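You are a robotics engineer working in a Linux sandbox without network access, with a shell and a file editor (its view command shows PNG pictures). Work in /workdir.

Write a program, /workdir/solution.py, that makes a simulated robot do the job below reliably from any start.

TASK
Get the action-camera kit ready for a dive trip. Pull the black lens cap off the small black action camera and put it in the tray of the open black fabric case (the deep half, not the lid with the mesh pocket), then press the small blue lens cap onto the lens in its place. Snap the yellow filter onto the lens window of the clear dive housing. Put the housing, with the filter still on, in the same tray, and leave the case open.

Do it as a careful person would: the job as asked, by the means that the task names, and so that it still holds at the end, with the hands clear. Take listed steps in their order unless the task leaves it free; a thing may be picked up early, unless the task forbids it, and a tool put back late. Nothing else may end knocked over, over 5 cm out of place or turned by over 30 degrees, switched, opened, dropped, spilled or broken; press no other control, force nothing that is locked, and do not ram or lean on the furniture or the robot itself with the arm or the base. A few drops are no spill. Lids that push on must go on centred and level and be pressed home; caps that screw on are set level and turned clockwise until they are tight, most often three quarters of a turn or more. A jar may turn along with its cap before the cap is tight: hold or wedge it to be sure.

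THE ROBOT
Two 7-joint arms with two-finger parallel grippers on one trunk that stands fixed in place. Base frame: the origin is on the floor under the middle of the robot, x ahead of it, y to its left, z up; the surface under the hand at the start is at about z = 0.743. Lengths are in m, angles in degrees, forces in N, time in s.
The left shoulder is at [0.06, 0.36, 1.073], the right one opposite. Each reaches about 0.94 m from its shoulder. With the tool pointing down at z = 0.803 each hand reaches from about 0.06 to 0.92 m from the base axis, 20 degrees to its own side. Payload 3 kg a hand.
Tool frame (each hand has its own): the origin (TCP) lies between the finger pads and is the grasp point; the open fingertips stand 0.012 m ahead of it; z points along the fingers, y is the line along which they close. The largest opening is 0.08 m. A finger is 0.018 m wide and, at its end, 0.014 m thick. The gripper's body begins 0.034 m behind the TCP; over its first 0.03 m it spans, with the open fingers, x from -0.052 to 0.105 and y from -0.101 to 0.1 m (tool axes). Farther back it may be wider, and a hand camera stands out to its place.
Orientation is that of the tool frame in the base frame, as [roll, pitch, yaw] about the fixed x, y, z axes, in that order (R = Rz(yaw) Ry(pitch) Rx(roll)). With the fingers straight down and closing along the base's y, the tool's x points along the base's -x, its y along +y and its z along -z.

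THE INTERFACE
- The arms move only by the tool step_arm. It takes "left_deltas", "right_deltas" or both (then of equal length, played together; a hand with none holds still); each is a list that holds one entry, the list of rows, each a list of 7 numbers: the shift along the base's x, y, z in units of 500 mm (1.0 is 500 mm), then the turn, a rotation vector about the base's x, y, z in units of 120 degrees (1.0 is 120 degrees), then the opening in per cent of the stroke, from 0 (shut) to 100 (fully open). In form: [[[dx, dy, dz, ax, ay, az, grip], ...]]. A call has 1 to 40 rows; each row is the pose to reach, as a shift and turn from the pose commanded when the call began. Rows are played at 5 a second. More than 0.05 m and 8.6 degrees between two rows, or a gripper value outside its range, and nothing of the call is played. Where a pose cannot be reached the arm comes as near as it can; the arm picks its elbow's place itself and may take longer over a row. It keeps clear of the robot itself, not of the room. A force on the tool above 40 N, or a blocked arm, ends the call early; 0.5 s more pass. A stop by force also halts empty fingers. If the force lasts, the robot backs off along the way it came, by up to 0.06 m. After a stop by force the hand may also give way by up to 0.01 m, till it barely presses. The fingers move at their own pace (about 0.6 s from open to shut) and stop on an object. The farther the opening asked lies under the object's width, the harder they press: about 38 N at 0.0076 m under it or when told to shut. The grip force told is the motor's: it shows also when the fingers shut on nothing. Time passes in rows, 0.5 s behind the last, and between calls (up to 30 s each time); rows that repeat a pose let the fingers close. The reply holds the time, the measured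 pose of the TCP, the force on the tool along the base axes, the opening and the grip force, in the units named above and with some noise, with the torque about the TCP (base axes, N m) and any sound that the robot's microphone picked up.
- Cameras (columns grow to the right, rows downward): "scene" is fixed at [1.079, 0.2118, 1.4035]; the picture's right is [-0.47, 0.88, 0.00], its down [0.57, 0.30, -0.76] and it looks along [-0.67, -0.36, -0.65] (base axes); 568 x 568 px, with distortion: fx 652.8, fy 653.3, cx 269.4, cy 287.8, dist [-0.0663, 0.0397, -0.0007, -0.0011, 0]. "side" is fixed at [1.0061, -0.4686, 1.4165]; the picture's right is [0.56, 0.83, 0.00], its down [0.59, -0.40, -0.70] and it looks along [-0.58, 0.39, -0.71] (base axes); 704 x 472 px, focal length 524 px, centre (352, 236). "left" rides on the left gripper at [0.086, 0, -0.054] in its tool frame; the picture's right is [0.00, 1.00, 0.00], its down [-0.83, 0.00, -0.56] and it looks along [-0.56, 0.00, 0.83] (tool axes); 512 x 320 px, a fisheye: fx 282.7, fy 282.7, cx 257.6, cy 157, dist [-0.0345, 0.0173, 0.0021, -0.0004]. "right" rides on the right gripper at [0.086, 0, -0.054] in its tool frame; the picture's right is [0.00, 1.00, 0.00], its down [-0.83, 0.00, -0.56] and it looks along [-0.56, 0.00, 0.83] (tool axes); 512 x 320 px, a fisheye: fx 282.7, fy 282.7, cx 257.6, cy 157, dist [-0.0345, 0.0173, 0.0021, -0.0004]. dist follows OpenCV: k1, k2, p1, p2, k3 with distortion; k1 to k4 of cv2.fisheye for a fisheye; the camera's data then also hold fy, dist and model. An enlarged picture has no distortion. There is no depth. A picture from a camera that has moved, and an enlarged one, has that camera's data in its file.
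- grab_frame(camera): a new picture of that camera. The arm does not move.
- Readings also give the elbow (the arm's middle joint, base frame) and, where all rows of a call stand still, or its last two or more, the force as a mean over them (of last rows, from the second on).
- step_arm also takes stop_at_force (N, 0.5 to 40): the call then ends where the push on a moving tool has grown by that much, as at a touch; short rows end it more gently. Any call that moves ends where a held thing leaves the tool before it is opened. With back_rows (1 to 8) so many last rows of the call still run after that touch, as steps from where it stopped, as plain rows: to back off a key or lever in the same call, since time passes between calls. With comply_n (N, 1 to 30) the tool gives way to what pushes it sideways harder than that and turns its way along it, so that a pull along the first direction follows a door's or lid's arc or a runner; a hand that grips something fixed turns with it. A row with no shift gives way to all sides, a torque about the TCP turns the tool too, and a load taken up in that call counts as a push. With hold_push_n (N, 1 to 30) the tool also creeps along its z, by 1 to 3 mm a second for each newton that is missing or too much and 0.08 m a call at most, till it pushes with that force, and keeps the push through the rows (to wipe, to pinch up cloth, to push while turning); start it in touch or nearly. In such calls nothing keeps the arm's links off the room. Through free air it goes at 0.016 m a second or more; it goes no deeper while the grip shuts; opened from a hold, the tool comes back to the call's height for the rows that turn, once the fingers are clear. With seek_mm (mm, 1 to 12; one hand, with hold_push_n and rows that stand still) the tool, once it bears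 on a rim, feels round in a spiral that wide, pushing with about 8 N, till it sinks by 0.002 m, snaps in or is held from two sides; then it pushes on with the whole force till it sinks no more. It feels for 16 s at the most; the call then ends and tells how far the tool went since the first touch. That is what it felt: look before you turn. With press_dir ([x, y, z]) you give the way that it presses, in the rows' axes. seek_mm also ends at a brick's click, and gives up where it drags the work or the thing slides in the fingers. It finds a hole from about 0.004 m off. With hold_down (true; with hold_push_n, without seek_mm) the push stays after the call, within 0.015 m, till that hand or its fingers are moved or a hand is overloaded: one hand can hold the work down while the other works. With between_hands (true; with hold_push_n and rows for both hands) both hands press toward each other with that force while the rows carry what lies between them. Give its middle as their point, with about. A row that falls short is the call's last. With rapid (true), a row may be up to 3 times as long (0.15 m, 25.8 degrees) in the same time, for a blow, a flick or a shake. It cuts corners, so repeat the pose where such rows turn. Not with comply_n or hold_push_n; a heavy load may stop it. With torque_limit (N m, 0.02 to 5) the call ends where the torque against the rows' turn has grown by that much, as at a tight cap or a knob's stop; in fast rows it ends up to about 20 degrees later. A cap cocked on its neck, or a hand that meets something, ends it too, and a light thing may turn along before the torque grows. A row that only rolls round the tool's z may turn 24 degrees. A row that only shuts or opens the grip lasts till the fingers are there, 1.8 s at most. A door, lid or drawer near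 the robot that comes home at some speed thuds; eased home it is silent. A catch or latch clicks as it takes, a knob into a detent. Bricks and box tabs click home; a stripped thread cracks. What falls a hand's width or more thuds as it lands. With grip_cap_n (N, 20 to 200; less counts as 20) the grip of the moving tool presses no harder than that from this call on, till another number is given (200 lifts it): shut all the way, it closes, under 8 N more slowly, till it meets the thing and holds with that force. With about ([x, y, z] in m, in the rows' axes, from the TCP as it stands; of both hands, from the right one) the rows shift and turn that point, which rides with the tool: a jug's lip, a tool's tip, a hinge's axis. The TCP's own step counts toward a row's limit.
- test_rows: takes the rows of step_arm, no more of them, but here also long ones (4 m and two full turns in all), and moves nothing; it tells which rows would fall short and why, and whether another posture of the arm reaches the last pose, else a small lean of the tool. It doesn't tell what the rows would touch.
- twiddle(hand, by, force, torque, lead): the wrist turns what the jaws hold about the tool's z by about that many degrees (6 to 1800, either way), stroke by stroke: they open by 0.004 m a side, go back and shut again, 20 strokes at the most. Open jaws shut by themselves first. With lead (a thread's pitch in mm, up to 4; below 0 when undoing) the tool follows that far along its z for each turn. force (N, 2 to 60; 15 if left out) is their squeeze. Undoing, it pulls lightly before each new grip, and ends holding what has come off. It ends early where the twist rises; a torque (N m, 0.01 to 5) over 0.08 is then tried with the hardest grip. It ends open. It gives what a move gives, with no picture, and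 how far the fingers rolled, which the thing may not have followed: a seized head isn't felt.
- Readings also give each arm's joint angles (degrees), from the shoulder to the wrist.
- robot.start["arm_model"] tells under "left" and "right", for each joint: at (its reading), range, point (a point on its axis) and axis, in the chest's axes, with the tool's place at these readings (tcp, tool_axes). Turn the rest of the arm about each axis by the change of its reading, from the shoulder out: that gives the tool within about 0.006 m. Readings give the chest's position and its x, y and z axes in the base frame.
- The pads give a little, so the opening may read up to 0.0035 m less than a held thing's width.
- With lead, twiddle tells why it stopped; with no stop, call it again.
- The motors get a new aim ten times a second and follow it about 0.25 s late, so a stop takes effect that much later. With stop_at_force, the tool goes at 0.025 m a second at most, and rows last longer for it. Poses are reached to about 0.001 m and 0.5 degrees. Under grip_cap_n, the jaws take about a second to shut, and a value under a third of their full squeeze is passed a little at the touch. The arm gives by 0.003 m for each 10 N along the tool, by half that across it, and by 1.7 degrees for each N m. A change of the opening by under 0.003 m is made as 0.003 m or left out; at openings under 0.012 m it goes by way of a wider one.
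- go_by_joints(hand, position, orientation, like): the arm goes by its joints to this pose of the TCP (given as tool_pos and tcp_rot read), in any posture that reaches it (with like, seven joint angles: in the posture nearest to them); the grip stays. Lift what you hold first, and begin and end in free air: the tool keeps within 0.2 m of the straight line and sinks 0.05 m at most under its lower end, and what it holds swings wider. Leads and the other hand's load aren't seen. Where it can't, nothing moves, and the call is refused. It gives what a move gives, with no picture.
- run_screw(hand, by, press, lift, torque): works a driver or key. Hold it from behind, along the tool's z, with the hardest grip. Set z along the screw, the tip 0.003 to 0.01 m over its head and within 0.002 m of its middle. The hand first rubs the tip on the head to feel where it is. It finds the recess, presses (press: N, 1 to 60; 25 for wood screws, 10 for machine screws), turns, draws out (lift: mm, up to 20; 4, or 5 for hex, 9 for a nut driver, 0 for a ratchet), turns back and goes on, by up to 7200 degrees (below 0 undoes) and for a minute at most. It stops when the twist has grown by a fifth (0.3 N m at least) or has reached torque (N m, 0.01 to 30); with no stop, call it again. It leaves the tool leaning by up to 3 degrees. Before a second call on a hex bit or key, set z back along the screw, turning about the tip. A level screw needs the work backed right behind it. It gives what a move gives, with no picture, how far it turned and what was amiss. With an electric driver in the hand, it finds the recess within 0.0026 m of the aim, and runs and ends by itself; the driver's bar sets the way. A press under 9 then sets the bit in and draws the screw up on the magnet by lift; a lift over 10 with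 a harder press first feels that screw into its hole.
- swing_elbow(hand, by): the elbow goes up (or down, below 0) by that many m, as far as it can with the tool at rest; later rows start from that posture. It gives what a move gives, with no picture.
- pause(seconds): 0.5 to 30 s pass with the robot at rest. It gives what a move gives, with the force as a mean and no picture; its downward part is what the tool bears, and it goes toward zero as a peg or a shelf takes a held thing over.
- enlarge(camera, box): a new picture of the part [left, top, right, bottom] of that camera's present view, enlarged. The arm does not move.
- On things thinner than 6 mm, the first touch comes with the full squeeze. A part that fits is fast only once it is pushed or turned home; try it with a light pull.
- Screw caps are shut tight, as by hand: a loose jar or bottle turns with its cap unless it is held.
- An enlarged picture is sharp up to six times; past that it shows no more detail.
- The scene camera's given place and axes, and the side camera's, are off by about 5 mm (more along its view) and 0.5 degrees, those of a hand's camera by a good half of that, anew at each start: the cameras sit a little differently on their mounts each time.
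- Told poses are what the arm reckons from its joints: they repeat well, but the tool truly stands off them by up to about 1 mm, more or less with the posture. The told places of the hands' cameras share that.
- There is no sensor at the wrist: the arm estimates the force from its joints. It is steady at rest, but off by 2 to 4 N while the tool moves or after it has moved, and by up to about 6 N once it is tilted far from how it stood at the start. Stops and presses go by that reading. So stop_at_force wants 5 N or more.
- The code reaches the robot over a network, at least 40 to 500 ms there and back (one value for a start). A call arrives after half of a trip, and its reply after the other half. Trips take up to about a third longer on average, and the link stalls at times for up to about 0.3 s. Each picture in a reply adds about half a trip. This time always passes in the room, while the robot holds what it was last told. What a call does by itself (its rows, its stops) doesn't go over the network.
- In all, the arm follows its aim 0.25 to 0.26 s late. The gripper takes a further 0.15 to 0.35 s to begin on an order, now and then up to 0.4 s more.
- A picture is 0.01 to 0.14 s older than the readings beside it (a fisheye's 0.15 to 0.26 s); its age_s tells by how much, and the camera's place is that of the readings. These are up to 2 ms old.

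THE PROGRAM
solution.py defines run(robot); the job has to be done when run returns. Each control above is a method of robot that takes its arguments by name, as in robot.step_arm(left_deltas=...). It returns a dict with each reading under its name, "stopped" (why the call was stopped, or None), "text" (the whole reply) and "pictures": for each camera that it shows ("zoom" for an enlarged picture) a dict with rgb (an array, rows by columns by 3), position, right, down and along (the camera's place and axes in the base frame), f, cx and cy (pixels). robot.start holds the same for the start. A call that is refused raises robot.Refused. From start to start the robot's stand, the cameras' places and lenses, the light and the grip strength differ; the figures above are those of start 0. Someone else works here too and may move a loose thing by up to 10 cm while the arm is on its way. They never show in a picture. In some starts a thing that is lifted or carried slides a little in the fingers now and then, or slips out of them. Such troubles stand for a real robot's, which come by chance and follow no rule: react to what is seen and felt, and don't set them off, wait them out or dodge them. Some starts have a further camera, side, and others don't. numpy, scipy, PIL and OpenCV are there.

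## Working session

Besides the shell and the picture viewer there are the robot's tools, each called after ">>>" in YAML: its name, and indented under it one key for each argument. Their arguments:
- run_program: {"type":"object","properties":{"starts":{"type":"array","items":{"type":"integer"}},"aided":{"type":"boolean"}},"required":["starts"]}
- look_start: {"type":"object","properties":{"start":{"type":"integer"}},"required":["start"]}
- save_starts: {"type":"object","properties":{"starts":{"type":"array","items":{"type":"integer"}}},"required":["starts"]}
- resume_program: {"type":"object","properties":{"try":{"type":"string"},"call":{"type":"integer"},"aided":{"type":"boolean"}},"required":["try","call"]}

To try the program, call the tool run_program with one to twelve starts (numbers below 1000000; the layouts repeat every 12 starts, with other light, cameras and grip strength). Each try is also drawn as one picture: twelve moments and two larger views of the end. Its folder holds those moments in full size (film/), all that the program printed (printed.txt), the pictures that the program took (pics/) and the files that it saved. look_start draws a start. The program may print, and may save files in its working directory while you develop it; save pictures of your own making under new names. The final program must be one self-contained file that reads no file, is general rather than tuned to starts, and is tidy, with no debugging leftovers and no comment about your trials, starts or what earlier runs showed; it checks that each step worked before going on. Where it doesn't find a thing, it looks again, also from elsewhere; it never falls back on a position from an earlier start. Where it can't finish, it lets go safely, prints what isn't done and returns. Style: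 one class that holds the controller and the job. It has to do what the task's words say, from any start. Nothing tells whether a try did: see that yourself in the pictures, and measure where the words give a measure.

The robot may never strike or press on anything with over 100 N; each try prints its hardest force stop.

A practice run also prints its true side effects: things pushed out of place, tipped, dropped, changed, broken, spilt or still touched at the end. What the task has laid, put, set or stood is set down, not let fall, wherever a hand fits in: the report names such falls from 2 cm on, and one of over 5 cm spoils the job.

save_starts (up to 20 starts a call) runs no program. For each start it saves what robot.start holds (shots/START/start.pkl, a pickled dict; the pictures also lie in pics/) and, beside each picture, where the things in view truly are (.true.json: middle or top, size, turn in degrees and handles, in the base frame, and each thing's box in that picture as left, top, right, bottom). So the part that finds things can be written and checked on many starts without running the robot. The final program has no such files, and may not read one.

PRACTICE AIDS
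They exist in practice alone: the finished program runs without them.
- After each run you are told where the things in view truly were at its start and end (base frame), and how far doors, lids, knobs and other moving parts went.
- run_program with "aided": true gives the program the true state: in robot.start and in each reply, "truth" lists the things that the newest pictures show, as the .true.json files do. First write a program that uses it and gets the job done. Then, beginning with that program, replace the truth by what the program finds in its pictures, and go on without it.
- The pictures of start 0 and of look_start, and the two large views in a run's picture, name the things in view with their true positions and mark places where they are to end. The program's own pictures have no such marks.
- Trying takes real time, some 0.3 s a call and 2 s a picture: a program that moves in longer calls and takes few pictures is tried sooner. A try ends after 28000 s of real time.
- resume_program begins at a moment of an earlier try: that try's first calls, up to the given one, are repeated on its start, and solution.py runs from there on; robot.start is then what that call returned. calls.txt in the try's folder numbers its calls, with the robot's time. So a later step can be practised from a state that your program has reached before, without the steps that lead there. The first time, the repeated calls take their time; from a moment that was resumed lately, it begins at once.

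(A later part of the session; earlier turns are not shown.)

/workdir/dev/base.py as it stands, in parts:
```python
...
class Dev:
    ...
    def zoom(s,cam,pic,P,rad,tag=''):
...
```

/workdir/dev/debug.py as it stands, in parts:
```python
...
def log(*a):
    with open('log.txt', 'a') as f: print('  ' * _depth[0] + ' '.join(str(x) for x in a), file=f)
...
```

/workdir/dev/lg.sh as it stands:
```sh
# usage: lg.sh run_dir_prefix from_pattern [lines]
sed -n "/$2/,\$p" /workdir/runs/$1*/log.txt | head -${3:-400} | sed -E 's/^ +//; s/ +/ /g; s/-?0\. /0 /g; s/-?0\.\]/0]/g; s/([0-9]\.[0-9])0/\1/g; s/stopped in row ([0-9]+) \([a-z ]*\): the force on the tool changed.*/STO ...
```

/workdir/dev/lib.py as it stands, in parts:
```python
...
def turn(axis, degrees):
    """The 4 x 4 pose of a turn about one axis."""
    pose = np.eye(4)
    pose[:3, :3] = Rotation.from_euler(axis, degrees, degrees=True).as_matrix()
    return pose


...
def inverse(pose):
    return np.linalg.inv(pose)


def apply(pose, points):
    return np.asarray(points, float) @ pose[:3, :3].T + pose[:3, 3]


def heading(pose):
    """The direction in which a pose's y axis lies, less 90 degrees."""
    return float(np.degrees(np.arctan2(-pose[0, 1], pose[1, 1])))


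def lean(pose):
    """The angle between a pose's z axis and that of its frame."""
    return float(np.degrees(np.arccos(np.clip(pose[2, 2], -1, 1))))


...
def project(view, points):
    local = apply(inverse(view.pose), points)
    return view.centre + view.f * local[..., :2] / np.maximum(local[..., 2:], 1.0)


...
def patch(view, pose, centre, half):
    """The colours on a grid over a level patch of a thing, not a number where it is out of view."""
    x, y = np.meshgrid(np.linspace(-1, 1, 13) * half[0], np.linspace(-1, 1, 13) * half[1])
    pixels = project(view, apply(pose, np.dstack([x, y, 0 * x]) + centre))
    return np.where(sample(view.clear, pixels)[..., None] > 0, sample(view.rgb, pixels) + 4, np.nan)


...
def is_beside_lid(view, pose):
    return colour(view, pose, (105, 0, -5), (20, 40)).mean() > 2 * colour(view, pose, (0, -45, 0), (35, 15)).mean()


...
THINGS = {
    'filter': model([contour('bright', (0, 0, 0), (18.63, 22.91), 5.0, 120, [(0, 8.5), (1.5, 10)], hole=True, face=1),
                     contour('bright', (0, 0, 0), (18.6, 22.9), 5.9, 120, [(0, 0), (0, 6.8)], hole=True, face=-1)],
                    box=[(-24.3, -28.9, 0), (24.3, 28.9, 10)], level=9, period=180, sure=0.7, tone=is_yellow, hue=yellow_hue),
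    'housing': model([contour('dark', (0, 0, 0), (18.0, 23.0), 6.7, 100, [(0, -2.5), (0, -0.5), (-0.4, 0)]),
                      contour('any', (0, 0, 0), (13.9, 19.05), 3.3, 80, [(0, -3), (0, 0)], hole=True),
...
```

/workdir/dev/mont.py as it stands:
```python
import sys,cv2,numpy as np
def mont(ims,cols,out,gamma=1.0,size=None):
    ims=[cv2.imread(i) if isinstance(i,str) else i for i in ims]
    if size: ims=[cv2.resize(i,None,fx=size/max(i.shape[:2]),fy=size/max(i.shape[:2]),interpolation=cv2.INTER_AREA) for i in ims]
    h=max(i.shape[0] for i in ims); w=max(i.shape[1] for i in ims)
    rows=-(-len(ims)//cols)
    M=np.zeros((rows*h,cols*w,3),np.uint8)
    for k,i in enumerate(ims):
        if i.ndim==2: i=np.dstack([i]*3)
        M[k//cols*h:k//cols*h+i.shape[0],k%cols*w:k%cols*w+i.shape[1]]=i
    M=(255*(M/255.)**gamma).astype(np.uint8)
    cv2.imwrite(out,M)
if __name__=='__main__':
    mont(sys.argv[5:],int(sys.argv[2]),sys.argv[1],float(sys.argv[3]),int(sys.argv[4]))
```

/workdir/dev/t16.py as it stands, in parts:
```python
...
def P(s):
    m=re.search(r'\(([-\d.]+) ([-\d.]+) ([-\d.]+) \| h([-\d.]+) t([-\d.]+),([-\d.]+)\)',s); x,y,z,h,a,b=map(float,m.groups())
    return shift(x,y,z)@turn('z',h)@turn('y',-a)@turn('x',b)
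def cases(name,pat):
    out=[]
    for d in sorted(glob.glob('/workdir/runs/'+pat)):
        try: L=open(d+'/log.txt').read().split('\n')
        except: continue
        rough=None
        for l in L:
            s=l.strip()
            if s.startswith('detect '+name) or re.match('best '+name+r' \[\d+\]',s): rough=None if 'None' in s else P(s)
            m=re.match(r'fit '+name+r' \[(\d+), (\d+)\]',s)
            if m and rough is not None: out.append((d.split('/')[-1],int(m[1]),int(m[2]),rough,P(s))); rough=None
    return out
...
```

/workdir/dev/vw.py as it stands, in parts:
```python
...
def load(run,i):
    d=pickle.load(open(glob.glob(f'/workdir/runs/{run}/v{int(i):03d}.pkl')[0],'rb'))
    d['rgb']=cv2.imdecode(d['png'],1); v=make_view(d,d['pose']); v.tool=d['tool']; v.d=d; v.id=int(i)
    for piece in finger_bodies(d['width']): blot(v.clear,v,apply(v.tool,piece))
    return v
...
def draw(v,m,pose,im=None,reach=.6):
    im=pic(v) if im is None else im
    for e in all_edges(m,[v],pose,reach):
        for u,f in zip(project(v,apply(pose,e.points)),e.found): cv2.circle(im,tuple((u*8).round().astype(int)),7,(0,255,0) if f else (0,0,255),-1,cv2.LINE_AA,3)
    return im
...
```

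>>> run_program:
  starts: [20,21,22,23,24,25]

```text
start 20: the program ran to its end; ended at 517 s after 283 calls; force stops 0; side effects: none; picture: runs/030_start20/film.png
truly, at the start (base frame, m): action camera middle [0.668, -0.078, 0.749], turned -87.0 degrees; clear dive housing middle [0.616, 0.116, 0.754], turned -84.0 degrees; black storage case tray top [0.787, 0.019, 0.737], turned -74.0 degrees; black lens cap middle [0.659, -0.063, 0.762], turned -87.0 degrees; camera record button middle [0.645, -0.097, 0.744], slid to -0.0 (shut 0.0, open 0.001); blue lens cap middle [0.545, 0.008, 0.735], turned -84.0 degrees; camera power button middle [0.679, -0.099, 0.759], slid to -0.0 (shut 0.0, open 0.001); camera battery door middle [0.669, -0.113, 0.745], turned to 0.2 degrees (shut 0.0, open 90.0); tilting camera mount middle [0.7, -0.077, 0.748], turned -87.0 degrees; mount thumb screw middle [0.704, -0.1, 0.748], turned to 0.0 degrees (shut 0.0, open 180.0); yellow dive filter middle [0.6, 0.256, 0.736], turned -84.0 degrees; mount buckle middle [0.716, -0.077, 0.749], turned to 0.0 degrees (shut 0.0, open 50.0); fitted adhesive base middle [0.722, -0.075, 0.749], turned -90.0 degrees; housing buckle middle [0.576, 0.101, 0.747], turned to 0.0 degrees (shut 0.0, open -50.0); blue storage case zip middle [0.739, 0.407, 0.758], slid to 0.104 (shut 0.104, open 0.0); black storage case zip middle [0.711, 0.051, 0.758], slid to 0.0 (shut 0.104, open 0.0)
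truly, at the end (base frame, m): action camera middle [0.67, -0.081, 0.749], turned -86.0 degrees; clear dive housing middle [0.781, 0.044, 0.759], turned -75.0 degrees; black storage case tray top [0.785, 0.019, 0.737], turned -75.0 degrees; parcel scale tare button middle [0.662, 0.659, 0.751], slid to -0.0 (shut 0.0, open 0.002); blue storage case zip middle [0.739, 0.407, 0.758], slid to 0.104 (shut 0.104, open 0.0); blue storage case lid middle [0.803, 0.462, 0.791], turned to -0.0 degrees (shut 0.0, open 180.0); blue storage case middle [0.802, 0.462, 0.749], turned -88.0 degrees; parcel scale middle [0.742, 0.722, 0.74], turned -84.0 degrees; magenta dive filter middle [0.866, -0.471, 0.736], turned -76.0 degrees; camera battery middle [0.854, -0.35, 0.737], turned -109.0 degrees; thumb screw middle [0.778, -0.234, 0.738], turned -54.0 degrees
truly, parts that move: camera record button slides from 0 (shut) to 1 (open) mm: -0 at the start, -0 to -0 on the way, -0 at the end; camera power button slides from 0 (shut) to 1 (open) mm: -0 at the start, -0 to -0 on the way, -0 at the end; camera battery door turns from 0 (shut) to 90 (open) degrees: 0.2 at the start, 0.2 to 0.2 on the way, 0.2 at the end; mount thumb screw turns from 0 (shut) to 180 (open) degrees: 0 at the start, 0 to 0 on the way, 0 at the end; mount buckle turns from 0 (shut) to 50 (open) degrees: 0 at the start, 0 to 0.1 on the way, 0.1 at the end; housing buckle turns from 0 (shut) to -50 (open) degrees: 0 at the start, 0 to 0 on the way, 0 at the end; blue storage case zip slides from 104 (shut) to 0 (open) mm: 104 at the start, 104 to 104 on the way, 104 at the end; black storage case zip slides from 104 (shut) to 0 (open) mm: 0 at the start, 0 to 0 on the way, 0 at the end

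start 21: the program ran to its end; ended at 604 s after 346 calls; force stops 0; side effects: none; picture: runs/030_start21/film.png
truly, at the start (base frame, m): action camera middle [0.616, -0.244, 0.756], turned -97.0 degrees; clear dive housing middle [0.6, -0.044, 0.761], turned -94.0 degrees; black storage case tray top [0.75, -0.17, 0.744], turned -84.0 degrees; camera power button middle [0.623, -0.266, 0.767], slid to -0.0 (shut 0.0, open 0.001); camera battery door middle [0.611, -0.278, 0.753], turned to 0.2 degrees (shut 0.0, open 90.0); camera record button middle [0.59, -0.258, 0.751], slid to -0.0 (shut 0.0, open 0.001); black lens cap middle [0.609, -0.228, 0.77], turned -97.0 degrees; mount thumb screw middle [0.648, -0.272, 0.755], turned to 0.0 degrees (shut 0.0, open 180.0); thumb screw middle [0.697, -0.418, 0.746], turned -64.0 degrees; tilting camera mount middle [0.648, -0.249, 0.755], turned -97.0 degrees; mount buckle middle [0.663, -0.252, 0.756], turned to 0.0 degrees (shut 0.0, open 50.0); fitted adhesive base middle [0.67, -0.251, 0.757], turned -100.0 degrees; yellow dive filter middle [0.609, 0.097, 0.744], turned -94.0 degrees; blue lens cap middle [0.51, -0.137, 0.742], turned -94.0 degrees; camera battery middle [0.784, -0.482, 0.744], turned -80.0 degrees; steel pin middle [0.756, -0.208, 0.745], turned -74.0 degrees
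truly, at the end (base frame, m): action camera middle [0.619, -0.248, 0.756], turned -96.0 degrees; clear dive housing middle [0.752, -0.144, 0.767], turned -85.0 degrees; black storage case tray top [0.752, -0.169, 0.744], turned -85.0 degrees; thumb screw middle [0.697, -0.418, 0.746], turned -64.0 degrees; parcel scale tare button middle [0.743, 0.482, 0.758], slid to -0.0 (shut 0.0, open 0.002); camera battery middle [0.75, -0.545, 0.744], turned -119.0 degrees; camera battery door middle [0.615, -0.282, 0.753], turned to 0.2 degrees (shut 0.0, open 90.0); camera power button middle [0.626, -0.27, 0.766], slid to -0.0 (shut 0.0, open 0.001); camera record button middle [0.593, -0.262, 0.751], slid to -0.0 (shut 0.0, open 0.001); mount thumb screw middle [0.651, -0.275, 0.755], turned to 0.0 degrees (shut 0.0, open 180.0); camera battery middle [0.784, -0.482, 0.744], turned -80.0 degrees; blue lens cap middle [0.612, -0.231, 0.77], turned -98.0 degrees; magenta dive filter middle [0.74, -0.666, 0.744], turned -86.0 degrees; tilting camera mount middle [0.651, -0.251, 0.755], turned -96.0 degrees; mount buckle middle [0.666, -0.255, 0.756], turned to 0.1 degrees (shut 0.0, open 50.0); fitted adhesive base middle [0.673, -0.254, 0.757], turned -99.0 degrees
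truly, parts that move: camera power button slides from 0 (shut) to 1 (open) mm: -0 at the start, -0 to -0 on the way, -0 at the end; camera battery door turns from 0 (shut) to 90 (open) degrees: 0.2 at the start, 0.2 to 0.2 on the way, 0.2 at the end; camera record button slides from 0 (shut) to 1 (open) mm: -0 at the start, -0 to -0 on the way, -0 at the end; mount thumb screw turns from 0 (shut) to 180 (open) degrees: 0 at the start, 0 to 0 on the way, 0 at the end; mount buckle turns from 0 (shut) to 50 (open) degrees: 0 at the start, 0 to 0.1 on the way, 0.1 at the end; blue storage case zip slides from 104 (shut) to 0 (open) mm: 104 at the start, 104 to 104 on the way, 104 at the end; parcel scale tare button slides from 0 (shut) to 2 (open) mm: -0 at the start, -0 to -0 on the way, -0 at the end; blue storage case lid turns from 0 (shut) to 180 (open) degrees: -0 at the start, -0 to -0 on the way, -0 at the end

start 22: the program ran to its end; ended at 476 s after 274 calls; force stops 0; side effects: none; picture: runs/030_start22/film.png
truly, at the start (base frame, m): action camera middle [0.639, -0.112, 0.766], turned -86.0 degrees; clear dive housing middle [0.584, 0.081, 0.771], turned -83.0 degrees; black storage case tray top [0.756, -0.013, 0.754], turned -73.0 degrees; yellow dive filter middle [0.565, 0.22, 0.754], turned -83.0 degrees; housing latch middle [0.587, 0.124, 0.762], turned to -0.0 degrees (shut 0.0, open 80.0); blue storage case zip middle [0.702, 0.375, 0.775], slid to 0.104 (shut 0.104, open 0.0); housing record button middle [0.621, 0.103, 0.765], slid to -0.0 (shut 0.0, open 0.003); housing thumb screw middle [0.552, 0.092, 0.765], turned to 0.0 degrees (shut 0.0, open 180.0); black lens cap middle [0.63, -0.098, 0.78],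 turned -86.0 degrees; camera record button middle [0.617, -0.131, 0.761], slid to -0.0 (shut 0.0, open 0.001); battery door slide lock middle [0.651, -0.145, 0.775], slid to 0.0 (shut 0.0, open 0.005); camera power button middle [0.65, -0.133, 0.776], slid to -0.0 (shut 0.0, open 0.001); camera battery door middle [0.641, -0.147, 0.763], turned to 0.2 degrees (shut 0.0, open 90.0); housing buckle middle [0.545, 0.066, 0.765], turned to 0.0 degrees (shut 0.0, open -50.0); housing back door middle [0.592, 0.082, 0.751], turned to -0.0 degrees (shut 0.0, open 150.0); blue storage case lid middle [0.765, 0.43, 0.808], turned to -0.0 degrees (shut 0.0, open 180.0)
truly, at the end (base frame, m): action camera middle [0.642, -0.114, 0.766], turned -85.0 degrees; clear dive housing middle [0.755, 0.012, 0.777], turned -74.0 degrees; black storage case tray top [0.757, -0.013, 0.754], turned -74.0 degrees; parcel scale tare button middle [0.621, 0.625, 0.768], slid to -0.0 (shut 0.0, open 0.002); blue storage case zip middle [0.702, 0.375, 0.775], slid to 0.104 (shut 0.104, open 0.0); blue storage case lid middle [0.765, 0.43, 0.808], turned to -0.0 degrees (shut 0.0, open 180.0); blue storage case middle [0.764, 0.43, 0.767], turned -87.0 degrees; parcel scale middle [0.699, 0.69, 0.758], turned -83.0 degrees; magenta dive filter middle [0.844, -0.501, 0.754], turned -75.0 degrees; camera battery middle [0.83, -0.381, 0.754], turned -108.0 degrees; thumb screw middle [0.752, -0.266, 0.756], turned -53.0 degrees; battery door slide lock middle [0.654, -0.147, 0.775], slid to -0.0 (shut 0.0, open 0.005); camera battery door middle [0.645, -0.148, 0.763], turned to 0.2 degrees (shut 0.0, open 90.0); camera battery middle [0.851, -0.313, 0.754], turned -69.0 degrees; camera power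 button middle [0.654, -0.134, 0.776], slid to -0.0 (shut 0.0, open 0.001); camera record button middle [0.62, -0.133, 0.761], slid to -0.0 (shut 0.0, open 0.001)
truly, parts that move: housing latch turns from 0 (shut) to 80 (open) degrees: -0 at the start, -0 to -0 on the way, -0 at the end; blue storage case zip slides from 104 (shut) to 0 (open) mm: 104 at the start, 104 to 104 on the way, 104 at the end; housing record button slides from 0 (shut) to 3 (open) mm: -0 at the start, -0 to -0 on the way, -0 at the end; housing thumb screw turns from 0 (shut) to 180 (open) degrees: 0 at the start, 0 to 0 on the way, 0 at the end; camera record button slides from 0 (shut) to 1 (open) mm: -0 at the start, -0 to -0 on the way, -0 at the end; battery door slide lock slides from 0 (shut) to 5 (open) mm: 0 at the start, 0 to 0 on the way, -0 at the end; camera power button slides from 0 (shut) to 1 (open) mm: -0 at the start, -0 to -0 on the way, -0 at the end; camera battery door turns from 0 (shut) to 90 (open) degrees: 0.2 at the start, 0.2 to 0.2 on the way, 0.2 at the end

start 23: the program ran to its end; ended at 505 s after 257 calls; force stops 0; side effects: none; picture: runs/030_start23/film.png
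truly, at the start (base frame, m): action camera middle [0.698, -0.086, 0.755], turned -87.0 degrees; clear dive housing middle [0.646, 0.108, 0.761], turned -84.0 degrees; black storage case tray top [0.817, 0.011, 0.743], turned -74.0 degrees; yellow dive filter middle [0.629, 0.247, 0.743], turned -84.0 degrees; housing latch middle [0.649, 0.151, 0.751], turned to -0.0 degrees (shut 0.0, open 80.0); housing thumb screw middle [0.614, 0.119, 0.754], turned to 0.0 degrees (shut 0.0, open 180.0); housing record button middle [0.684, 0.129, 0.754], slid to -0.0 (shut 0.0, open 0.003); housing buckle middle [0.606, 0.093, 0.754], turned to 0.0 degrees (shut 0.0, open -50.0); housing back door middle [0.654, 0.109, 0.74], turned to -0.0 degrees (shut 0.0, open 150.0); blue storage case zip middle [0.768, 0.4, 0.764], slid to 0.104 (shut 0.104, open 0.0); black storage case zip middle [0.741, 0.043, 0.765], slid to 0.0 (shut 0.104, open 0.0); grey lens cloth middle [0.835, 0.177, 0.739], its own corners [[0.778, 0.241, 0.739], [0.786, 0.107, 0.742], [0.892, 0.113, 0.74], [0.884, 0.247, 0.739]], 100% lying open; clear cloth sleeve middle [0.835, 0.182, 0.739]; blue storage case lid middle [0.831, 0.454, 0.797], turned to -0.0 degrees (shut 0.0, open 180.0); blue lens cap middle [0.575, 0.0, 0.742], turned -84.0 degrees; camera power button middle [0.709, -0.107, 0.766], slid to -0.0 (shut 0.0, open 0.001)
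truly, at the end (base frame, m): action camera middle [0.699, -0.089, 0.755], turned -85.0 degrees; clear dive housing middle [0.816, 0.038, 0.766], turned -74.0 degrees; black storage case tray top [0.817, 0.011, 0.743], turned -74.0 degrees; parcel scale tare button middle [0.69, 0.651, 0.757], slid to -0.0 (shut 0.0, open 0.002); blue storage case zip middle [0.768, 0.4, 0.764], slid to 0.104 (shut 0.104, open 0.0); blue storage case lid middle [0.831, 0.454, 0.797], turned to -0.0 degrees (shut 0.0, open 180.0); blue storage case middle [0.831, 0.454, 0.756], turned -88.0 degrees; parcel scale middle [0.77, 0.715, 0.747], turned -84.0 degrees; magenta dive filter middle [0.898, -0.478, 0.743], turned -76.0 degrees; camera battery middle [0.885, -0.357, 0.743], turned -109.0 degrees; thumb screw middle [0.809, -0.242, 0.745], turned -54.0 degrees
truly, parts that move: housing latch turns from 0 (shut) to 80 (open) degrees: -0 at the start, -0 to -0 on the way, -0 at the end; housing thumb screw turns from 0 (shut) to 180 (open) degrees: 0 at the start, 0 to 0 on the way, 0 at the end; housing record button slides from 0 (shut) to 3 (open) mm: -0 at the start, -0 to -0 on the way, -0 at the end; housing buckle turns from 0 (shut) to -50 (open) degrees: 0 at the start, 0 to 0 on the way, 0 at the end; housing back door turns from 0 (shut) to 150 (open) degrees: -0 at the start, -0 to 0.1 on the way, -0 at the end; blue storage case zip slides from 104 (shut) to 0 (open) mm: 104 at the start, 104 to 104 on the way, 104 at the end; black storage case zip slides from 104 (shut) to 0 (open) mm: 0 at the start, 0 to 0 on the way, 0 at the end; blue storage case lid turns from 0 (shut) to 180 (open) degrees: -0 at the start, -0 to -0 on the way, -0 at the end

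start 24: the program ran to its end; ended at 458 s after 251 calls; force stops 0; side effects: none; picture: runs/030_start24/film.png
truly, at the start (base frame, m): action camera middle [0.615, -0.221, 0.765], turned -95.0 degrees; clear dive housing middle [0.59, -0.021, 0.771], turned -92.0 degrees; black storage case tray top [0.746, -0.141, 0.753], turned -82.0 degrees; camera record button middle [0.59, -0.236, 0.761], slid to -0.0 (shut 0.0, open 0.001); yellow dive filter middle [0.593, 0.119, 0.753], turned -92.0 degrees; black lens cap middle [0.608, -0.205, 0.779], turned -95.0 degrees; camera power button middle [0.623, -0.243, 0.776], slid to -0.0 (shut 0.0, open 0.001); camera battery door middle [0.612, -0.255, 0.762], turned to 0.2 degrees (shut 0.0, open 90.0); housing latch middle [0.6, 0.021, 0.761], turned to -0.0 degrees (shut 0.0, open 80.0); housing thumb screw middle [0.561, -0.006, 0.764], turned to 0.0 degrees (shut 0.0, open 180.0); housing record button middle [0.631, -0.005, 0.764], slid to -0.0 (shut 0.0, open 0.003); housing buckle middle [0.549, -0.03, 0.764], turned to 0.0 degrees (shut 0.0, open -50.0); mount thumb screw middle [0.648, -0.247, 0.765], turned to 0.0 degrees (shut 0.0, open 180.0); tilting camera mount middle [0.647, -0.224, 0.765], turned -95.0 degrees; blue lens cap middle [0.505, -0.118, 0.752], turned -92.0 degrees; housing back door middle [0.598, -0.021, 0.75], turned to -0.0 degrees (shut 0.0, open 150.0)
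truly, at the end (base frame, m): action camera middle [0.617, -0.224, 0.765], turned -93.0 degrees; clear dive housing middle [0.746, -0.113, 0.776], turned -82.0 degrees; black storage case tray top [0.746, -0.141, 0.753], turned -82.0 degrees; parcel scale tare button middle [0.71, 0.51, 0.767], slid to -0.0 (shut 0.0, open 0.002); thumb screw middle [0.703, -0.391, 0.755], turned -62.0 degrees; camera battery middle [0.763, -0.516, 0.754], turned -117.0 degrees; camera battery door middle [0.614, -0.258, 0.762], turned to 0.2 degrees (shut 0.0, open 90.0); camera power button middle [0.625, -0.245, 0.776], slid to -0.0 (shut 0.0, open 0.001); magenta dive filter middle [0.758, -0.637, 0.753], turned -84.0 degrees; camera battery middle [0.794, -0.451, 0.754], turned -78.0 degrees; camera record button middle [0.592, -0.239, 0.761], slid to -0.0 (shut 0.0, open 0.001); parcel scale middle [0.798, 0.562, 0.757], turned -92.0 degrees; mount thumb screw middle [0.65, -0.249, 0.765], turned to 0.0 degrees (shut 0.0, open 180.0); blue lens cap middle [0.609, -0.208, 0.779], turned -93.0 degrees; tilting camera mount middle [0.649, -0.225, 0.765], turned -93.0 degrees; mount buckle middle [0.664, -0.228, 0.766], turned to 0.1 degrees (shut 0.0, open 50.0)
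truly, parts that move: camera record button slides from 0 (shut) to 1 (open) mm: -0 at the start, -0 to -0 on the way, -0 at the end; camera power button slides from 0 (shut) to 1 (open) mm: -0 at the start, -0 to -0 on the way, -0 at the end; camera battery door turns from 0 (shut) to 90 (open) degrees: 0.2 at the start, 0.2 to 0.2 on the way, 0.2 at the end; housing latch turns from 0 (shut) to 80 (open) degrees: -0 at the start, -0 to -0 on the way, -0 at the end; housing thumb screw turns from 0 (shut) to 180 (open) degrees: 0 at the start, 0 to 0 on the way, 0 at the end; housing record button slides from 0 (shut) to 3 (open) mm: -0 at the start, -0 to -0 on the way, -0 at the end; housing buckle turns from 0 (shut) to -50 (open) degrees: 0 at the start, 0 to 0 on the way, 0 at the end; mount thumb screw turns from 0 (shut) to 180 (open) degrees: 0 at the start, 0 to 0 on the way, 0 at the end

start 25: the program ran to its end; ended at 463 s after 245 calls; force stops 0; side effects: none; picture: runs/030_start25/film.png
truly, at the start (base frame, m): action camera middle [0.62, -0.195, 0.765], turned -95.0 degrees; clear dive housing middle [0.596, 0.005, 0.771], turned -92.0 degrees; black storage case tray top [0.751, -0.116, 0.753], turned -82.0 degrees; yellow dive filter middle [0.6, 0.145, 0.753], turned -92.0 degrees; housing latch middle [0.605, 0.047, 0.761], turned to -0.0 degrees (shut 0.0, open 80.0); housing thumb screw middle [0.566, 0.02, 0.764], turned to 0.0 degrees (shut 0.0, open 180.0); blue storage case zip middle [0.76, 0.276, 0.774], slid to 0.104 (shut 0.104, open 0.0); camera record button middle [0.594, -0.21, 0.76], slid to -0.0 (shut 0.0, open 0.001); black lens cap middle [0.612, -0.179, 0.779], turned -95.0 degrees; camera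 power button middle [0.627, -0.217, 0.776], slid to -0.0 (shut 0.0, open 0.001); camera battery door middle [0.616, -0.229, 0.762], turned to 0.2 degrees (shut 0.0, open 90.0); housing record button middle [0.637, 0.02, 0.764], slid to -0.0 (shut 0.0, open 0.003); housing buckle middle [0.555, -0.004, 0.764], turned to 0.0 degrees (shut 0.0, open -50.0); housing back door middle [0.604, 0.005, 0.75], turned to -0.0 degrees (shut 0.0, open 150.0); mount thumb screw middle [0.653, -0.221, 0.765], turned to 0.0 degrees (shut 0.0, open 180.0); blue lens cap middle [0.51, -0.092, 0.752], turned -92.0 degrees
truly, at the end (base frame, m): action camera middle [0.622, -0.198, 0.765], turned -94.0 degrees; clear dive housing middle [0.754, -0.09, 0.776], turned -82.0 degrees; black storage case tray top [0.751, -0.116, 0.753], turned -82.0 degrees; parcel scale tare button middle [0.719, 0.535, 0.767], slid to -0.0 (shut 0.0, open 0.002); thumb screw middle [0.707, -0.365, 0.755], turned -62.0 degrees; camera battery middle [0.765, -0.491, 0.753], turned -117.0 degrees; magenta dive filter middle [0.76, -0.612, 0.753], turned -84.0 degrees; camera battery middle [0.797, -0.427, 0.753], turned -78.0 degrees; camera battery door middle [0.62, -0.232, 0.762], turned to 0.2 degrees (shut 0.0, open 90.0); parcel scale middle [0.807, 0.587, 0.757], turned -92.0 degrees; camera power button middle [0.63, -0.22, 0.776], slid to -0.0 (shut 0.0, open 0.001); camera record button middle [0.597, -0.213, 0.76], slid to -0.0 (shut 0.0, open 0.001); mount thumb screw middle [0.656, -0.224, 0.765], turned to 0.0 degrees (shut 0.0, open 180.0); blue storage case zip middle [0.76, 0.276, 0.774], slid to 0.104 (shut 0.104, open 0.0); blue storage case lid middle [0.83, 0.32, 0.807], turned to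 -0.0 degrees (shut 0.0, open 180.0); blue lens cap middle [0.615, -0.182, 0.779], turned -94.0 degrees
truly, parts that move: housing latch turns from 0 (shut) to 80 (open) degrees: -0 at the start, -0 to -0 on the way, -0 at the end; housing thumb screw turns from 0 (shut) to 180 (open) degrees: 0 at the start, 0 to 0 on the way, 0 at the end; blue storage case zip slides from 104 (shut) to 0 (open) mm: 104 at the start, 104 to 104 on the way, 104 at the end; camera record button slides from 0 (shut) to 1 (open) mm: -0 at the start, -0 to -0 on the way, -0 at the end; camera power button slides from 0 (shut) to 1 (open) mm: -0 at the start, -0 to -0 on the way, -0 at the end; camera battery door turns from 0 (shut) to 90 (open) degrees: 0.2 at the start, 0.2 to 0.2 on the way, 0.2 at the end; housing record button slides from 0 (shut) to 3 (open) mm: -0 at the start, -0 to -0 on the way, -0 at the end; housing buckle turns from 0 (shut) to -50 (open) degrees: 0 at the start, 0 to 0 on the way, 0 at the end
```

```bash
cd /workdir && python3 dev/sm.py 030 500; ls runs/030_start20/film | tr '\n' ' '; ls runs/030_start20/pics | tail -3; cat > dev/end.py <<'E'
# last tray view and last blue-cap view of each start of a run, from the program's own pictures
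import sys,glob,json,cv2,numpy as np; sys.path.insert(0,'/workdir/dev')
from mont import mont
top=[];bot=[]
for d in sorted(glob.glob(f'/workdir/runs/{sys.argv[1]}*'),key=lambda d:int(d.split('start')[-1])):
    fs=sorted(glob.glob(d+'/pics/*zoom.png'),key=lambda f:int(f.split('/')[-1].split('_')[0]))
    G=lambda f:(255*(cv2.imread(f)/255.)**.7).astype(np.uint8)
    a=G(fs[-1]); b=a*0
    for f in fs[::-1]:
        im=cv2.imread(f).astype(float)
        if (im[...,0]>1.5*im[...,2]+25).mean()>.04: b=G(f); break
    cv2.putText(a,d.split('start')[-1],(5,50),0,2,(0,255,255),3); top.append(a); bot.append(b)
mont(top+bot,len(top),'/workdir/dev/out/a.png',1,int(sys.argv[2]))
E
python3 dev/end.py 030 250
```

```text
start20 #283 t517 pull_cap;pop@0N;stow_cap*3;no-blackcap*2;put_on blue;s0.3/0.8/1;snap@11N;s0.3/0.4/0;put_on filter;s0.1/1.7/0;snap@21N;s0.1/0.3/0;stow_housing;s0.2/0.5/0;stow_housing;s0.2/0.6/0
start21 #346 t604 pull_cap;pop@-1N;stow_cap*6;put_on blue;s0.5/2.3/1;snap@14N;s0.7/1.6/1;put_on filter;s0.1/1.8/0;snap@20N;s0.3/0.8/0;stow_housing;s0.3/0.9/0;stow_housing;s0.3/0.7/0
start22 #274 t476 pull_cap;pop@-2N;stow_cap*2;!#108 something is in right hand's way;stow_cap;put_on blue;s0.4/2.3/1;snap@12N;s0.4/1.0/1;put_on filter;s0.3/1.8/0;snap@20N;s0.3/0.8/1;stow_housing;s0.3/0.9/1;stow_housing;s0.3/0.6/1
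start23 #257 t505 pull_cap;pop@22N;stow_cap*2;no-blackcap*2;put_on blue;s0.9/2.4/1;snap@9N;s0.2/0.1/0;put_on filter;s0.1/1.8/1;snap@17N;s0.1/-0.0/0;stow_housing;s0.2/0.8/1;stow_housing;s0.3/-0.4/0
start24 #251 t458 pull_cap;pop@-3N;stow_cap;!#81 black cap lies too near to other things to be gripped;stow_cap*2;put_on blue;s0.7/1.0/1;snap@9N;s0.8/-0.4/1;put_on filter;s0.8/0.3/1;snap@17N;s0.2/0.1/0;stow_housing;s1.8/-2.1/0;stow_housing;s0.7/-0.8/1
start25 #245 t463 pull_cap;!#43 camera is no longer where it was;pull_cap;pop@-2N;stow_cap*2;put_on blue;s0.5/1.6/1;snap@9N;s0.7/0.0/0;put_on filter;s0.5/1.8/1;snap@16N;s0.1/-0.1/0;stow_housing;s0.5/1.1/0;stow_housing;s0.2/0.1/1
00_0s.png 01_25s.png 02_72s.png 03_98s.png 04_127s.png 05_152s.png 06_193s.png 07_231s.png 08_294s.png 09_363s.png 10_425s.png 11_517s.png 317_zoom.png
320_zoom.json
320_zoom.png
```

View /workdir/runs/030_start21/film.png

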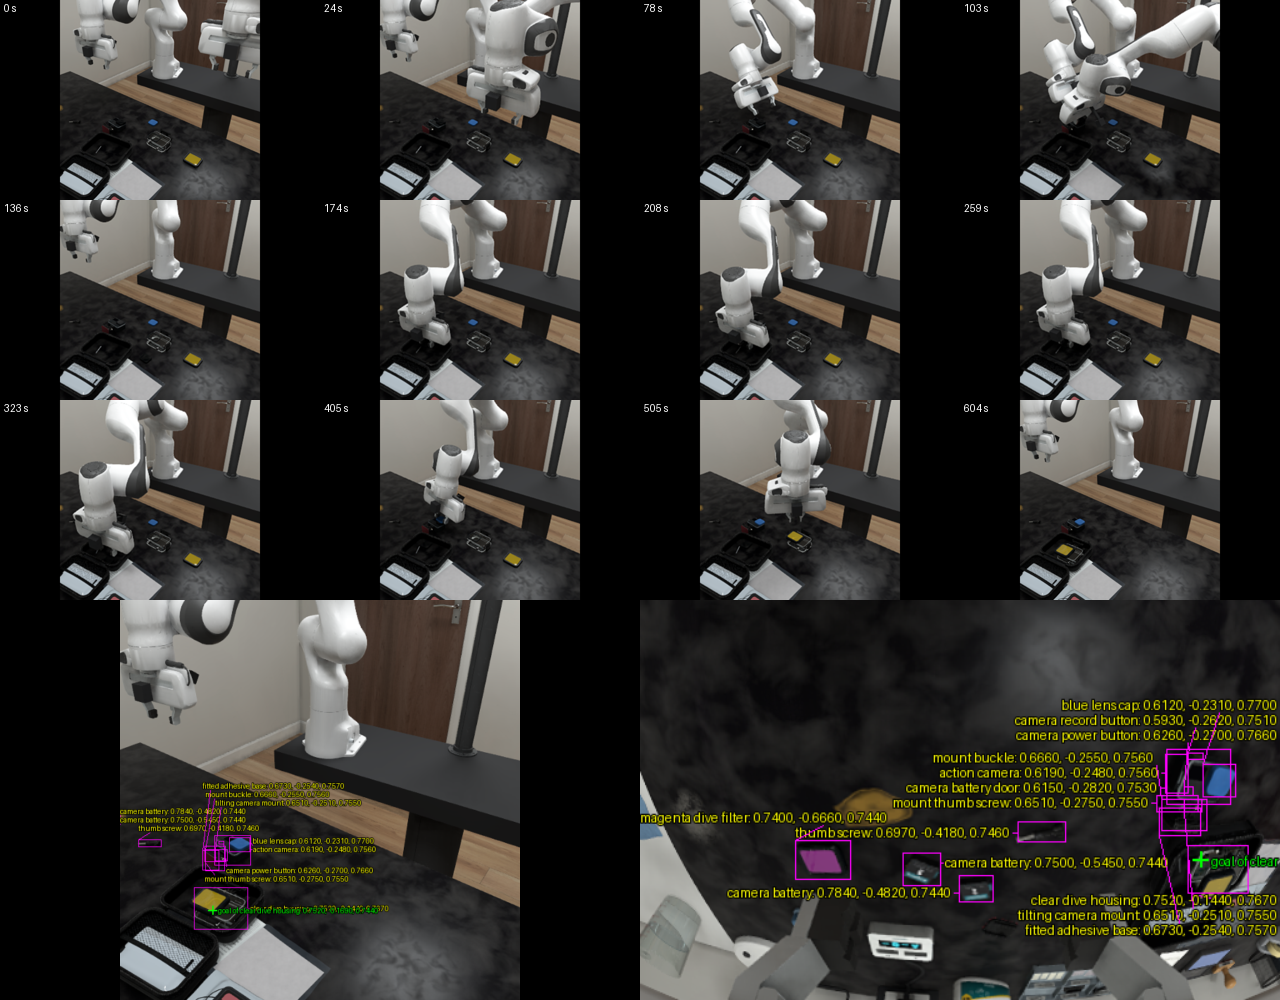

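```bash
cd /workdir && cat > dev/out/q.py <<'E'
import sys; sys.path.insert(0,'/workdir/dev')
from t16 import *
for d in sorted(glob.glob('/workdir/runs/'+sys.argv[1])):
    out=[];case=None;cap=None
    for l in open(d+'/log.txt'):
        s=l.strip()
        if s.startswith('fit case'): case=P(s); out.append('| C%.0f,%.0f,%.1f,h%.1f,t%.1f'%(*case[:3,3],heading(case),lean(case)))
        if s.startswith(('fit black','best black')) and 'None' not in s: cap=P(s); vid=s.split('[')[1].split(',')[0]
        if s.startswith('> is_in_tray black'): r=inverse(case)@cap; out.append(vid+':(%.1f %.1f %.1f h%.0f)'%(*r[:3,3],heading(r)))
        if s.startswith('> take ns(name=black'): out.append(re.sub(r'.*hand=(.).*grasp=\(.*?\| h(.*?)\.00 t(.*?),.*cost=(\d+).*',r'\1 \2/\3 c\4',s))
    print(d[-2:],*out)
E
python3 dev/out/q.py '030*'; sh dev/lg.sh 030_start21 "#7[4-9] .*" 22 150 | grep "^#"
```

```text
20 | C786,19,767.9,h16.1,t0.9 11:(-126.3 29.1 -34.2 h47) r -90/-0.00 c21 | C784,19,767.7,h15.6,t0.7 17:(-22.5 -28.3 -29.9 h90) r -90/-4.00 c52 | C784,19,767.5,h15.0,t0.9 24:(-37.1 -29.2 -30.0 h90) | C784,19,768.1,h15.0,t0.7 | C784,19,768.0,h15.1,t0.9
21 | C749,-171,774.8,h6.0,t1.2 11:(-43.4 132.1 -36.5 h167) r -90/-0.00 c24 | C749,-172,774.7,h-174.1,t1.1 17:(22.6 28.4 -30.1 h-91) r -90/-0.00 c43 | C749,-171,774.8,h5.9,t1.0 23:(21.2 28.3 -31.1 h90) r -90/-0.00 c45 | C749,-171,774.3,h-174.1,t0.4 29:(21.0 28.0 -31.0 h-90) r -90/-0.00 c39 | C750,-170,773.9,h5.3,t0.2 35:(28.4 27.5 -29.2 h91) r -90/-0.00 c36 | C750,-170,774.4,h5.3,t0.6 43:(-30.0 -29.1 -30.6 h89) | C750,-170,774.4,h5.1,t0.1 | C751,-170,774.4,h5.3,t1.4
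22 | C756,-13,785.0,h17.1,t0.3 11:(-126.1 28.2 -34.5 h47) r -90/-0.00 c20 | C756,-14,784.9,h17.2,t0.4 17:(-24.8 -27.4 -35.8 h-0) r -0/-0.00 c47 | C757,-14,787.8,h16.4,t0.2 22:(-31.3 -26.8 -33.5 h90) | C757,-14,787.2,h16.4,t0.3 | C758,-14,787.7,h16.4,t0.1
23 | C815,12,773.8,h16.4,t0.3 11:(-126.1 30.4 -35.3 h47) r -90/-8.00 c29 | C815,12,773.7,h15.9,t0.3 18:(-31.7 -27.8 -28.8 h91) | C815,12,773.6,h15.8,t0.4 | C815,12,773.7,h15.8,t0.5
24 | C745,-141,783.5,h-171.7,t0.2 11:(142.4 -33.6 -35.8 h-43) r 180/-0.00 c204 | C745,-140,785.2,h8.2,t1.1 15:(-167.6 30.0 -37.5 h137) r 180/-0.00 c16 | C746,-141,786.8,h8.4,t0.1 21:(-32.4 -27.3 -31.7 h0) | C746,-141,787.3,h8.5,t0.1 | C746,-141,787.1,h8.4,t0.4
25 | C752,-116,786.4,h8.0,t0.5 14:(-145.8 32.9 -39.6 h137) r 180/-0.00 c17 | C752,-116,785.6,h8.0,t0.4 20:(-31.0 -28.4 -32.8 h-1) | C751,-116,785.3,h7.9,t0.4 | C752,-116,786.3,h8.1,t0.7
#74 view 13 right
#75 t159 r [ 0.3 0.3 -44.7 -0.1 0.1 0.1] G -> (693.0 -43.4 751.3 | h82.4 t-0.4,-0.5) F [-3.0 -1.5 4.2] w43.0/43 g 0.1 
#76 t160 r [-0.3 -0.4 0 0 0 0 ] -> (692.9 -43.4 751.3 | h82.4 t-0.4,-0.5) F [-2.0 -1.2 4.2] w42.9/43 g 0.1 
#77 t161 r [-0.2 -0.4 0 0 0 0 ] -> (691.9 -43.9 751.7 | h82.4 t-0.4,-0.5) F [-3.2 -0.2 3.4] w43.1/43 g 0.3 
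#78 t162 r [ 0.6 0 -0.4 0 0 0 ] -> (692.3 -44.3 751.7 | h82.3 t-0.5,-0.4) F [-4.1 1.1 5.0] w43.3/43 g 0.9 
#79 view 14 right
#80 t164 r [0 0 0 0 0 0] -> (693.0 -44.3 751.5 | h82.7 t-0.4,-0.2) F [-4.5 0.0 4.5] w26.9/27 g 2.8 
#81 t166 r [ 0 0 47.3 0 0 0 ] -> (693.0 -44.5 797.7 | h82.7 t-0.4,-0.3) F [-1.7 -1.2 -0.6] w26.8/27 g 2.2 
#82 t169 r [ 27.7 -157.7 1.1 1.2 -0.2 -76.8] -> (721.0 -202.3 798.7 | h5.81 t-1.1,0.5) F [-2.9 -1.0 2.1] w26.8/27 g 2.1 
#83 t170 r [-0.3 0.1 -0.3 -0.1 -0.2 0.1] G -> (720.8 -201.9 799.1 | h5.91 t-1.1,0.4) F [-2.9 -0.5 2.3] w26.8/27 g 2.2 
#84 t171 r [-0.1 -0.3 -0.6 0 0 0 ] -> (720.8 -201.9 797.9 | h5.91 t-1.1,0.4) F [-2.8 -0.4 1.8] w26.8/27 g 2.0 
#85 t174 r [ -0.1 -0.3 -39.2 0 -0.2 0 ] G -> (719.8 -202.2 758.9 | h5.91 t-1.7,0.2) F [-3.9 0.0 2.5] w26.8/27 g 2.6 
#86 t176 r [ 0 0 -14. 0 0 0] G -> (720.1 -202.5 756.5 | h5.91 t-1.7,0.2) F [-3.8 0.9 3.6] w26.7/27 g 2.0 STOP6
#87 t178 r [0 0 1. 0 0 0] -> (720.1 -202.6 757.4 | h5.91 t-1.7,0.2) F [-3.7 0.2 3.1] w26.8/27 g 1.9 
#88 t179 r [0 0 0 0 0 0] -> (720.2 -202.5 757.5 | h5.91 t-1.7,0.2) F [-3.7 0.2 3.0] w36.9/37 g 0.1 
#89 t181 r [ 0 0 30 0 0 0] -> (720.1 -202.8 787.2 | h5.91 t-1.7,0.2) F [-0.9 -0.5 0.9] w36.9/37 g 0.0 
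```

```bash
cd /workdir && cat > dev/out/q2.py <<'E'
import sys; sys.path.insert(0,'/workdir/dev')
from t16 import *
name='black cap'; ims=[]; T=THINGS[name]
for run,a,b,rough,old in cases(name,'030*'):
    if (run[-2:],a) not in (('20',17),('20',24),('21',17),('22',17)): continue
    for i in (a,b):
        v=load(run,i); c=project(v,old[:3,3]).astype(int); im=draw(v,T,old,pic(v,.5)); r=int(v.f*36/np.linalg.norm(v.pose[:3,3]-old[:3,3])); ims.append(im[max(c[1]-r,0):c[1]+r,max(c[0]-r,0):c[0]+r].copy())
mont(ims[0::2]+ims[1::2],4,'/workdir/dev/out/a.png',1,360)
E
python3 dev/out/q2.py
```

```text
(no output)
```

View /workdir/dev/out/a.png

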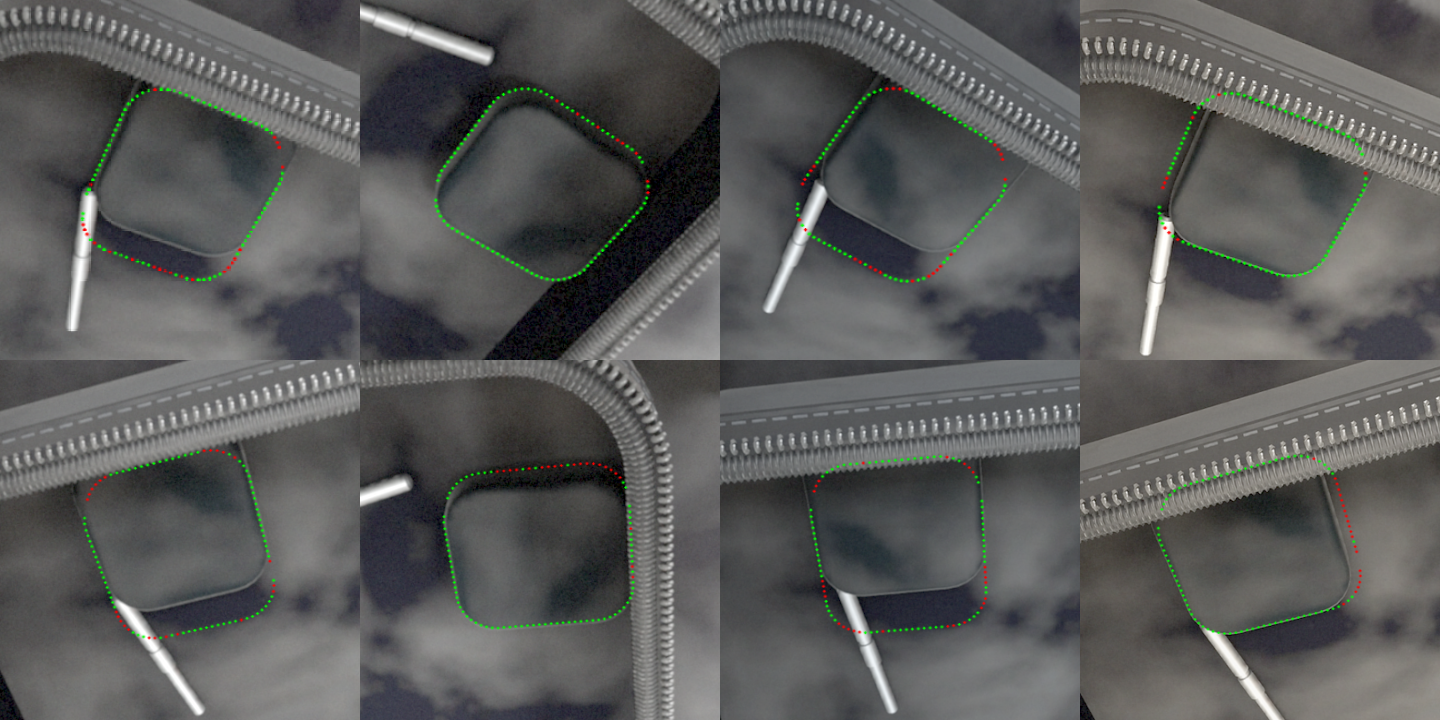

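```bash
cd /workdir && cat > dev/out/q3.py <<'E'
import sys; sys.path.insert(0,'/workdir/dev')
from t16 import *
def rough(v,p):
    g=patch(v,p,(112,0,-12),(24,45)).mean(axis=2); d=np.abs(np.diff(g,2)); d=d[np.isfinite(d)]
    return (np.median(d)/(np.nanmedian(g)+0*v.grain) if len(d)>16 else np.nan), (np.median(d)/v.grain if len(d)>16 else np.nan)
R=[]
for d in sorted(glob.glob('/workdir/runs/0[23]*')):
    run=d.split('/')[-1]
    cs=cases('case',run)
    if not cs or run[:3] in ('029',): continue
    for i,p in [(c[1],c[4]) for c in cs[:4]]+[(2,cs[0][4]),(3,cs[0][4])]:
        if abs(heading(p))>90: p=p@turn('z',180)
        v=load(run,i); R.append([i,*rough(v,p),*rough(v,p@turn('z',180)),is_beside_lid(v,p),is_beside_lid(v,p@turn('z',180))])
R=np.array(R,float)
for sel in (R[:,0]<4,R[:,0]>=4):
    print(sel.sum(),'nan',np.isnan(R[sel]).sum(0)[1:5],'old',R[sel,5:].sum(0)); print(np.nanpercentile(R[sel,1:5],[0,5,50,95,100],axis=0).T)
E
python3 dev/out/q3.py; grep -B1 -A0 "no longer" runs/030_start25/log.txt | head -1 | cut -c1-160; grep -h "confirm camera" runs/030*/log.txt | sed -E 's/ +/ /g; s/\(.*\)//' | tr '\n' ';' | sed 's/confirm camera//g';  echo; grep -B4 "< seating" runs/030_start24/log.txt | grep "fit housing" | sed -E 's/ +/ /g' | cut -c1-150
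```

```text
44 nan [5 5 9 9] old [32. 23.]
[[0.01 0.02 0.03 0.05 0.07]
 [1.55 1.71 3.9  8.18 9.13]
 [0.04 0.05 0.09 0.12 0.13]
 [1.27 1.39 2.56 4.43 5.27]]
76 nan [0 0 0 0] old [76. 51.]
[[ 0.01  0.03  0.07  0.16  0.17]
 [ 2.31  3.48  8.03 17.53 22.99]
 [ 0.06  0.06  0.09  0.16  0.23]
 [ 1.15  1.21  1.86  3.23  4.39]]
    #43 t92 l [ 1.7 25.   7.9  0.   0.   0. ] -> (613.40 -145.10 822.80 | h-95.23 t-18.10,4.18) F [1.4, -1.6, -0.3] w45.1/45 g 0.1 
  8 True  d [ 0.9 0.6 -0.1 -0. 0. 0.1] agree 0.65;  32 True  d [ 0.1 0.3 0.3 -0. -0. 0.1] agree 0.85;  8 True  d [ 0.9 2.4 0.1 0. 0. -0.3] agree 0.58;  51 True  d [-0.6 -0. 0.2 -0. -0. 0.2] agree 0.88;  8 True  d [-0.3 0.3 0. -0. -0. 0.2] agree 0.61;  30 True  d [ 0.4 -0.8 0.1 -0. -0. -0.3] agree 0.90;  8 True  d [-0.6 2.4 -0.7 0. -0. -0. ] agree 0.63;  26 True  d [ 0. 0.1 -0.2 -0. -0. -0.2] agree 0.90;  8 True  d [ 0. -0.6 -0.4 0. -0. -0.2] agree 0.62;  29 True  d [-0.7 -0.4 -0.3 0. 0. -0.1] agree 0.86;  8 False  d [ 0. 0. 0. -0. -0. -0.] agree 0.27;  11 True  d [ 0.4 -0.1 0.1 -0. 0. -0.4] agree 0.63;  28 True  d [-0.3 -0.5 0.1 -0. -0. -0.1] agree 0.81;
 fit housing [44, 45] (604.88 -33.02 789.04 | h-1.14 t-0.83,-0.65) d [ 0.92 -0.21 -0.28 -0.66 0.83 0.52] agree [0.63, 0.75]
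 fit housing [44, 45] (604.05 -32.80 789.30 | h178.23 t-0.00,0.00) d [-0.09 0. -0.03 0. 0. -0.12] agree [0.02, 0.01]
 fit housing [47, 48] (603.99 -32.73 788.20 | h-1.81 t-0.56,-0.06) d [ 0.12 0.19 -0.07 -0.23 0.34 0.17] agree [0.71, 0.68]
 fit housing [47, 48] (603.48 -32.14 788.79 | h177.92 t0.21,-0.18) d [ 0.41 -0.76 0.51 -0.01 0.01 -0.11] agree [0.02, 0.01]
 fit housing [51, 52] (605.55 -34.98 790.29 | h-1.68 t-0.67,-0.22) d [ 1.54 -1.73 2.09 -0.37 0.44 0.31] agree [0.64, 0.68]
 fit housing [51, 52] (603.97 -32.75 788.46 | h178.13 t0.22,-0.16) d [ 0.1 -0.44 0.25 -0.01 0.01 0.12] agree [0.01, 0.01]
 fit housing [58, 59] (764.40 -124.02 793.86 | h8.58 t-0.78,-0.31) d [ 0.79 -0.35 0.79 -0.65 0.59 0.51] agree [0.63, 0.82]
 fit housing [58, 59] (764.59 -123.74 790.46 | h-171.72 t1.77,-0.31) d [-1.03 0.12 -2.62 0.03 -1.58 0.21] agree [0.44, 0.11]
```

```bash
cd /workdir && cat > dev/out/q4.py <<'E'
import sys; sys.path.insert(0,'/workdir/dev')
from t16 import *
ims=[]
for run in ('030_start21','030_start24','030_start23'):
    cs=cases('case',run)
    for i,p in [(3,cs[0][4]),(cs[0][1],cs[0][4]),(cs[0][2],cs[0][4])][:2+(run[-1]!='3')]:
        if abs(heading(p))>90: p=p@turn('z',180)
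        v=load(run,i); im=pic(v,.8)
        for s,c in ((1,(0,255,0)),(-1,(0,0,255))):
            cv2.polylines(im,[project(v,apply(p,[(s*85,-40,-5),(s*125,-40,-5),(s*125,40,-5),(s*85,40,-5)])).astype(np.int32)],True,c,2)
        ims.append(im); print(im.shape,end='')
mont(ims,4,'/workdir/dev/out/a.png',1,360)
E
python3 dev/out/q4.py
```

```text
(512, 512, 3)(512, 512, 3)(512, 512, 3)(512, 512, 3)(512, 512, 3)(512, 512, 3)(512, 512, 3)(512, 512, 3)
```

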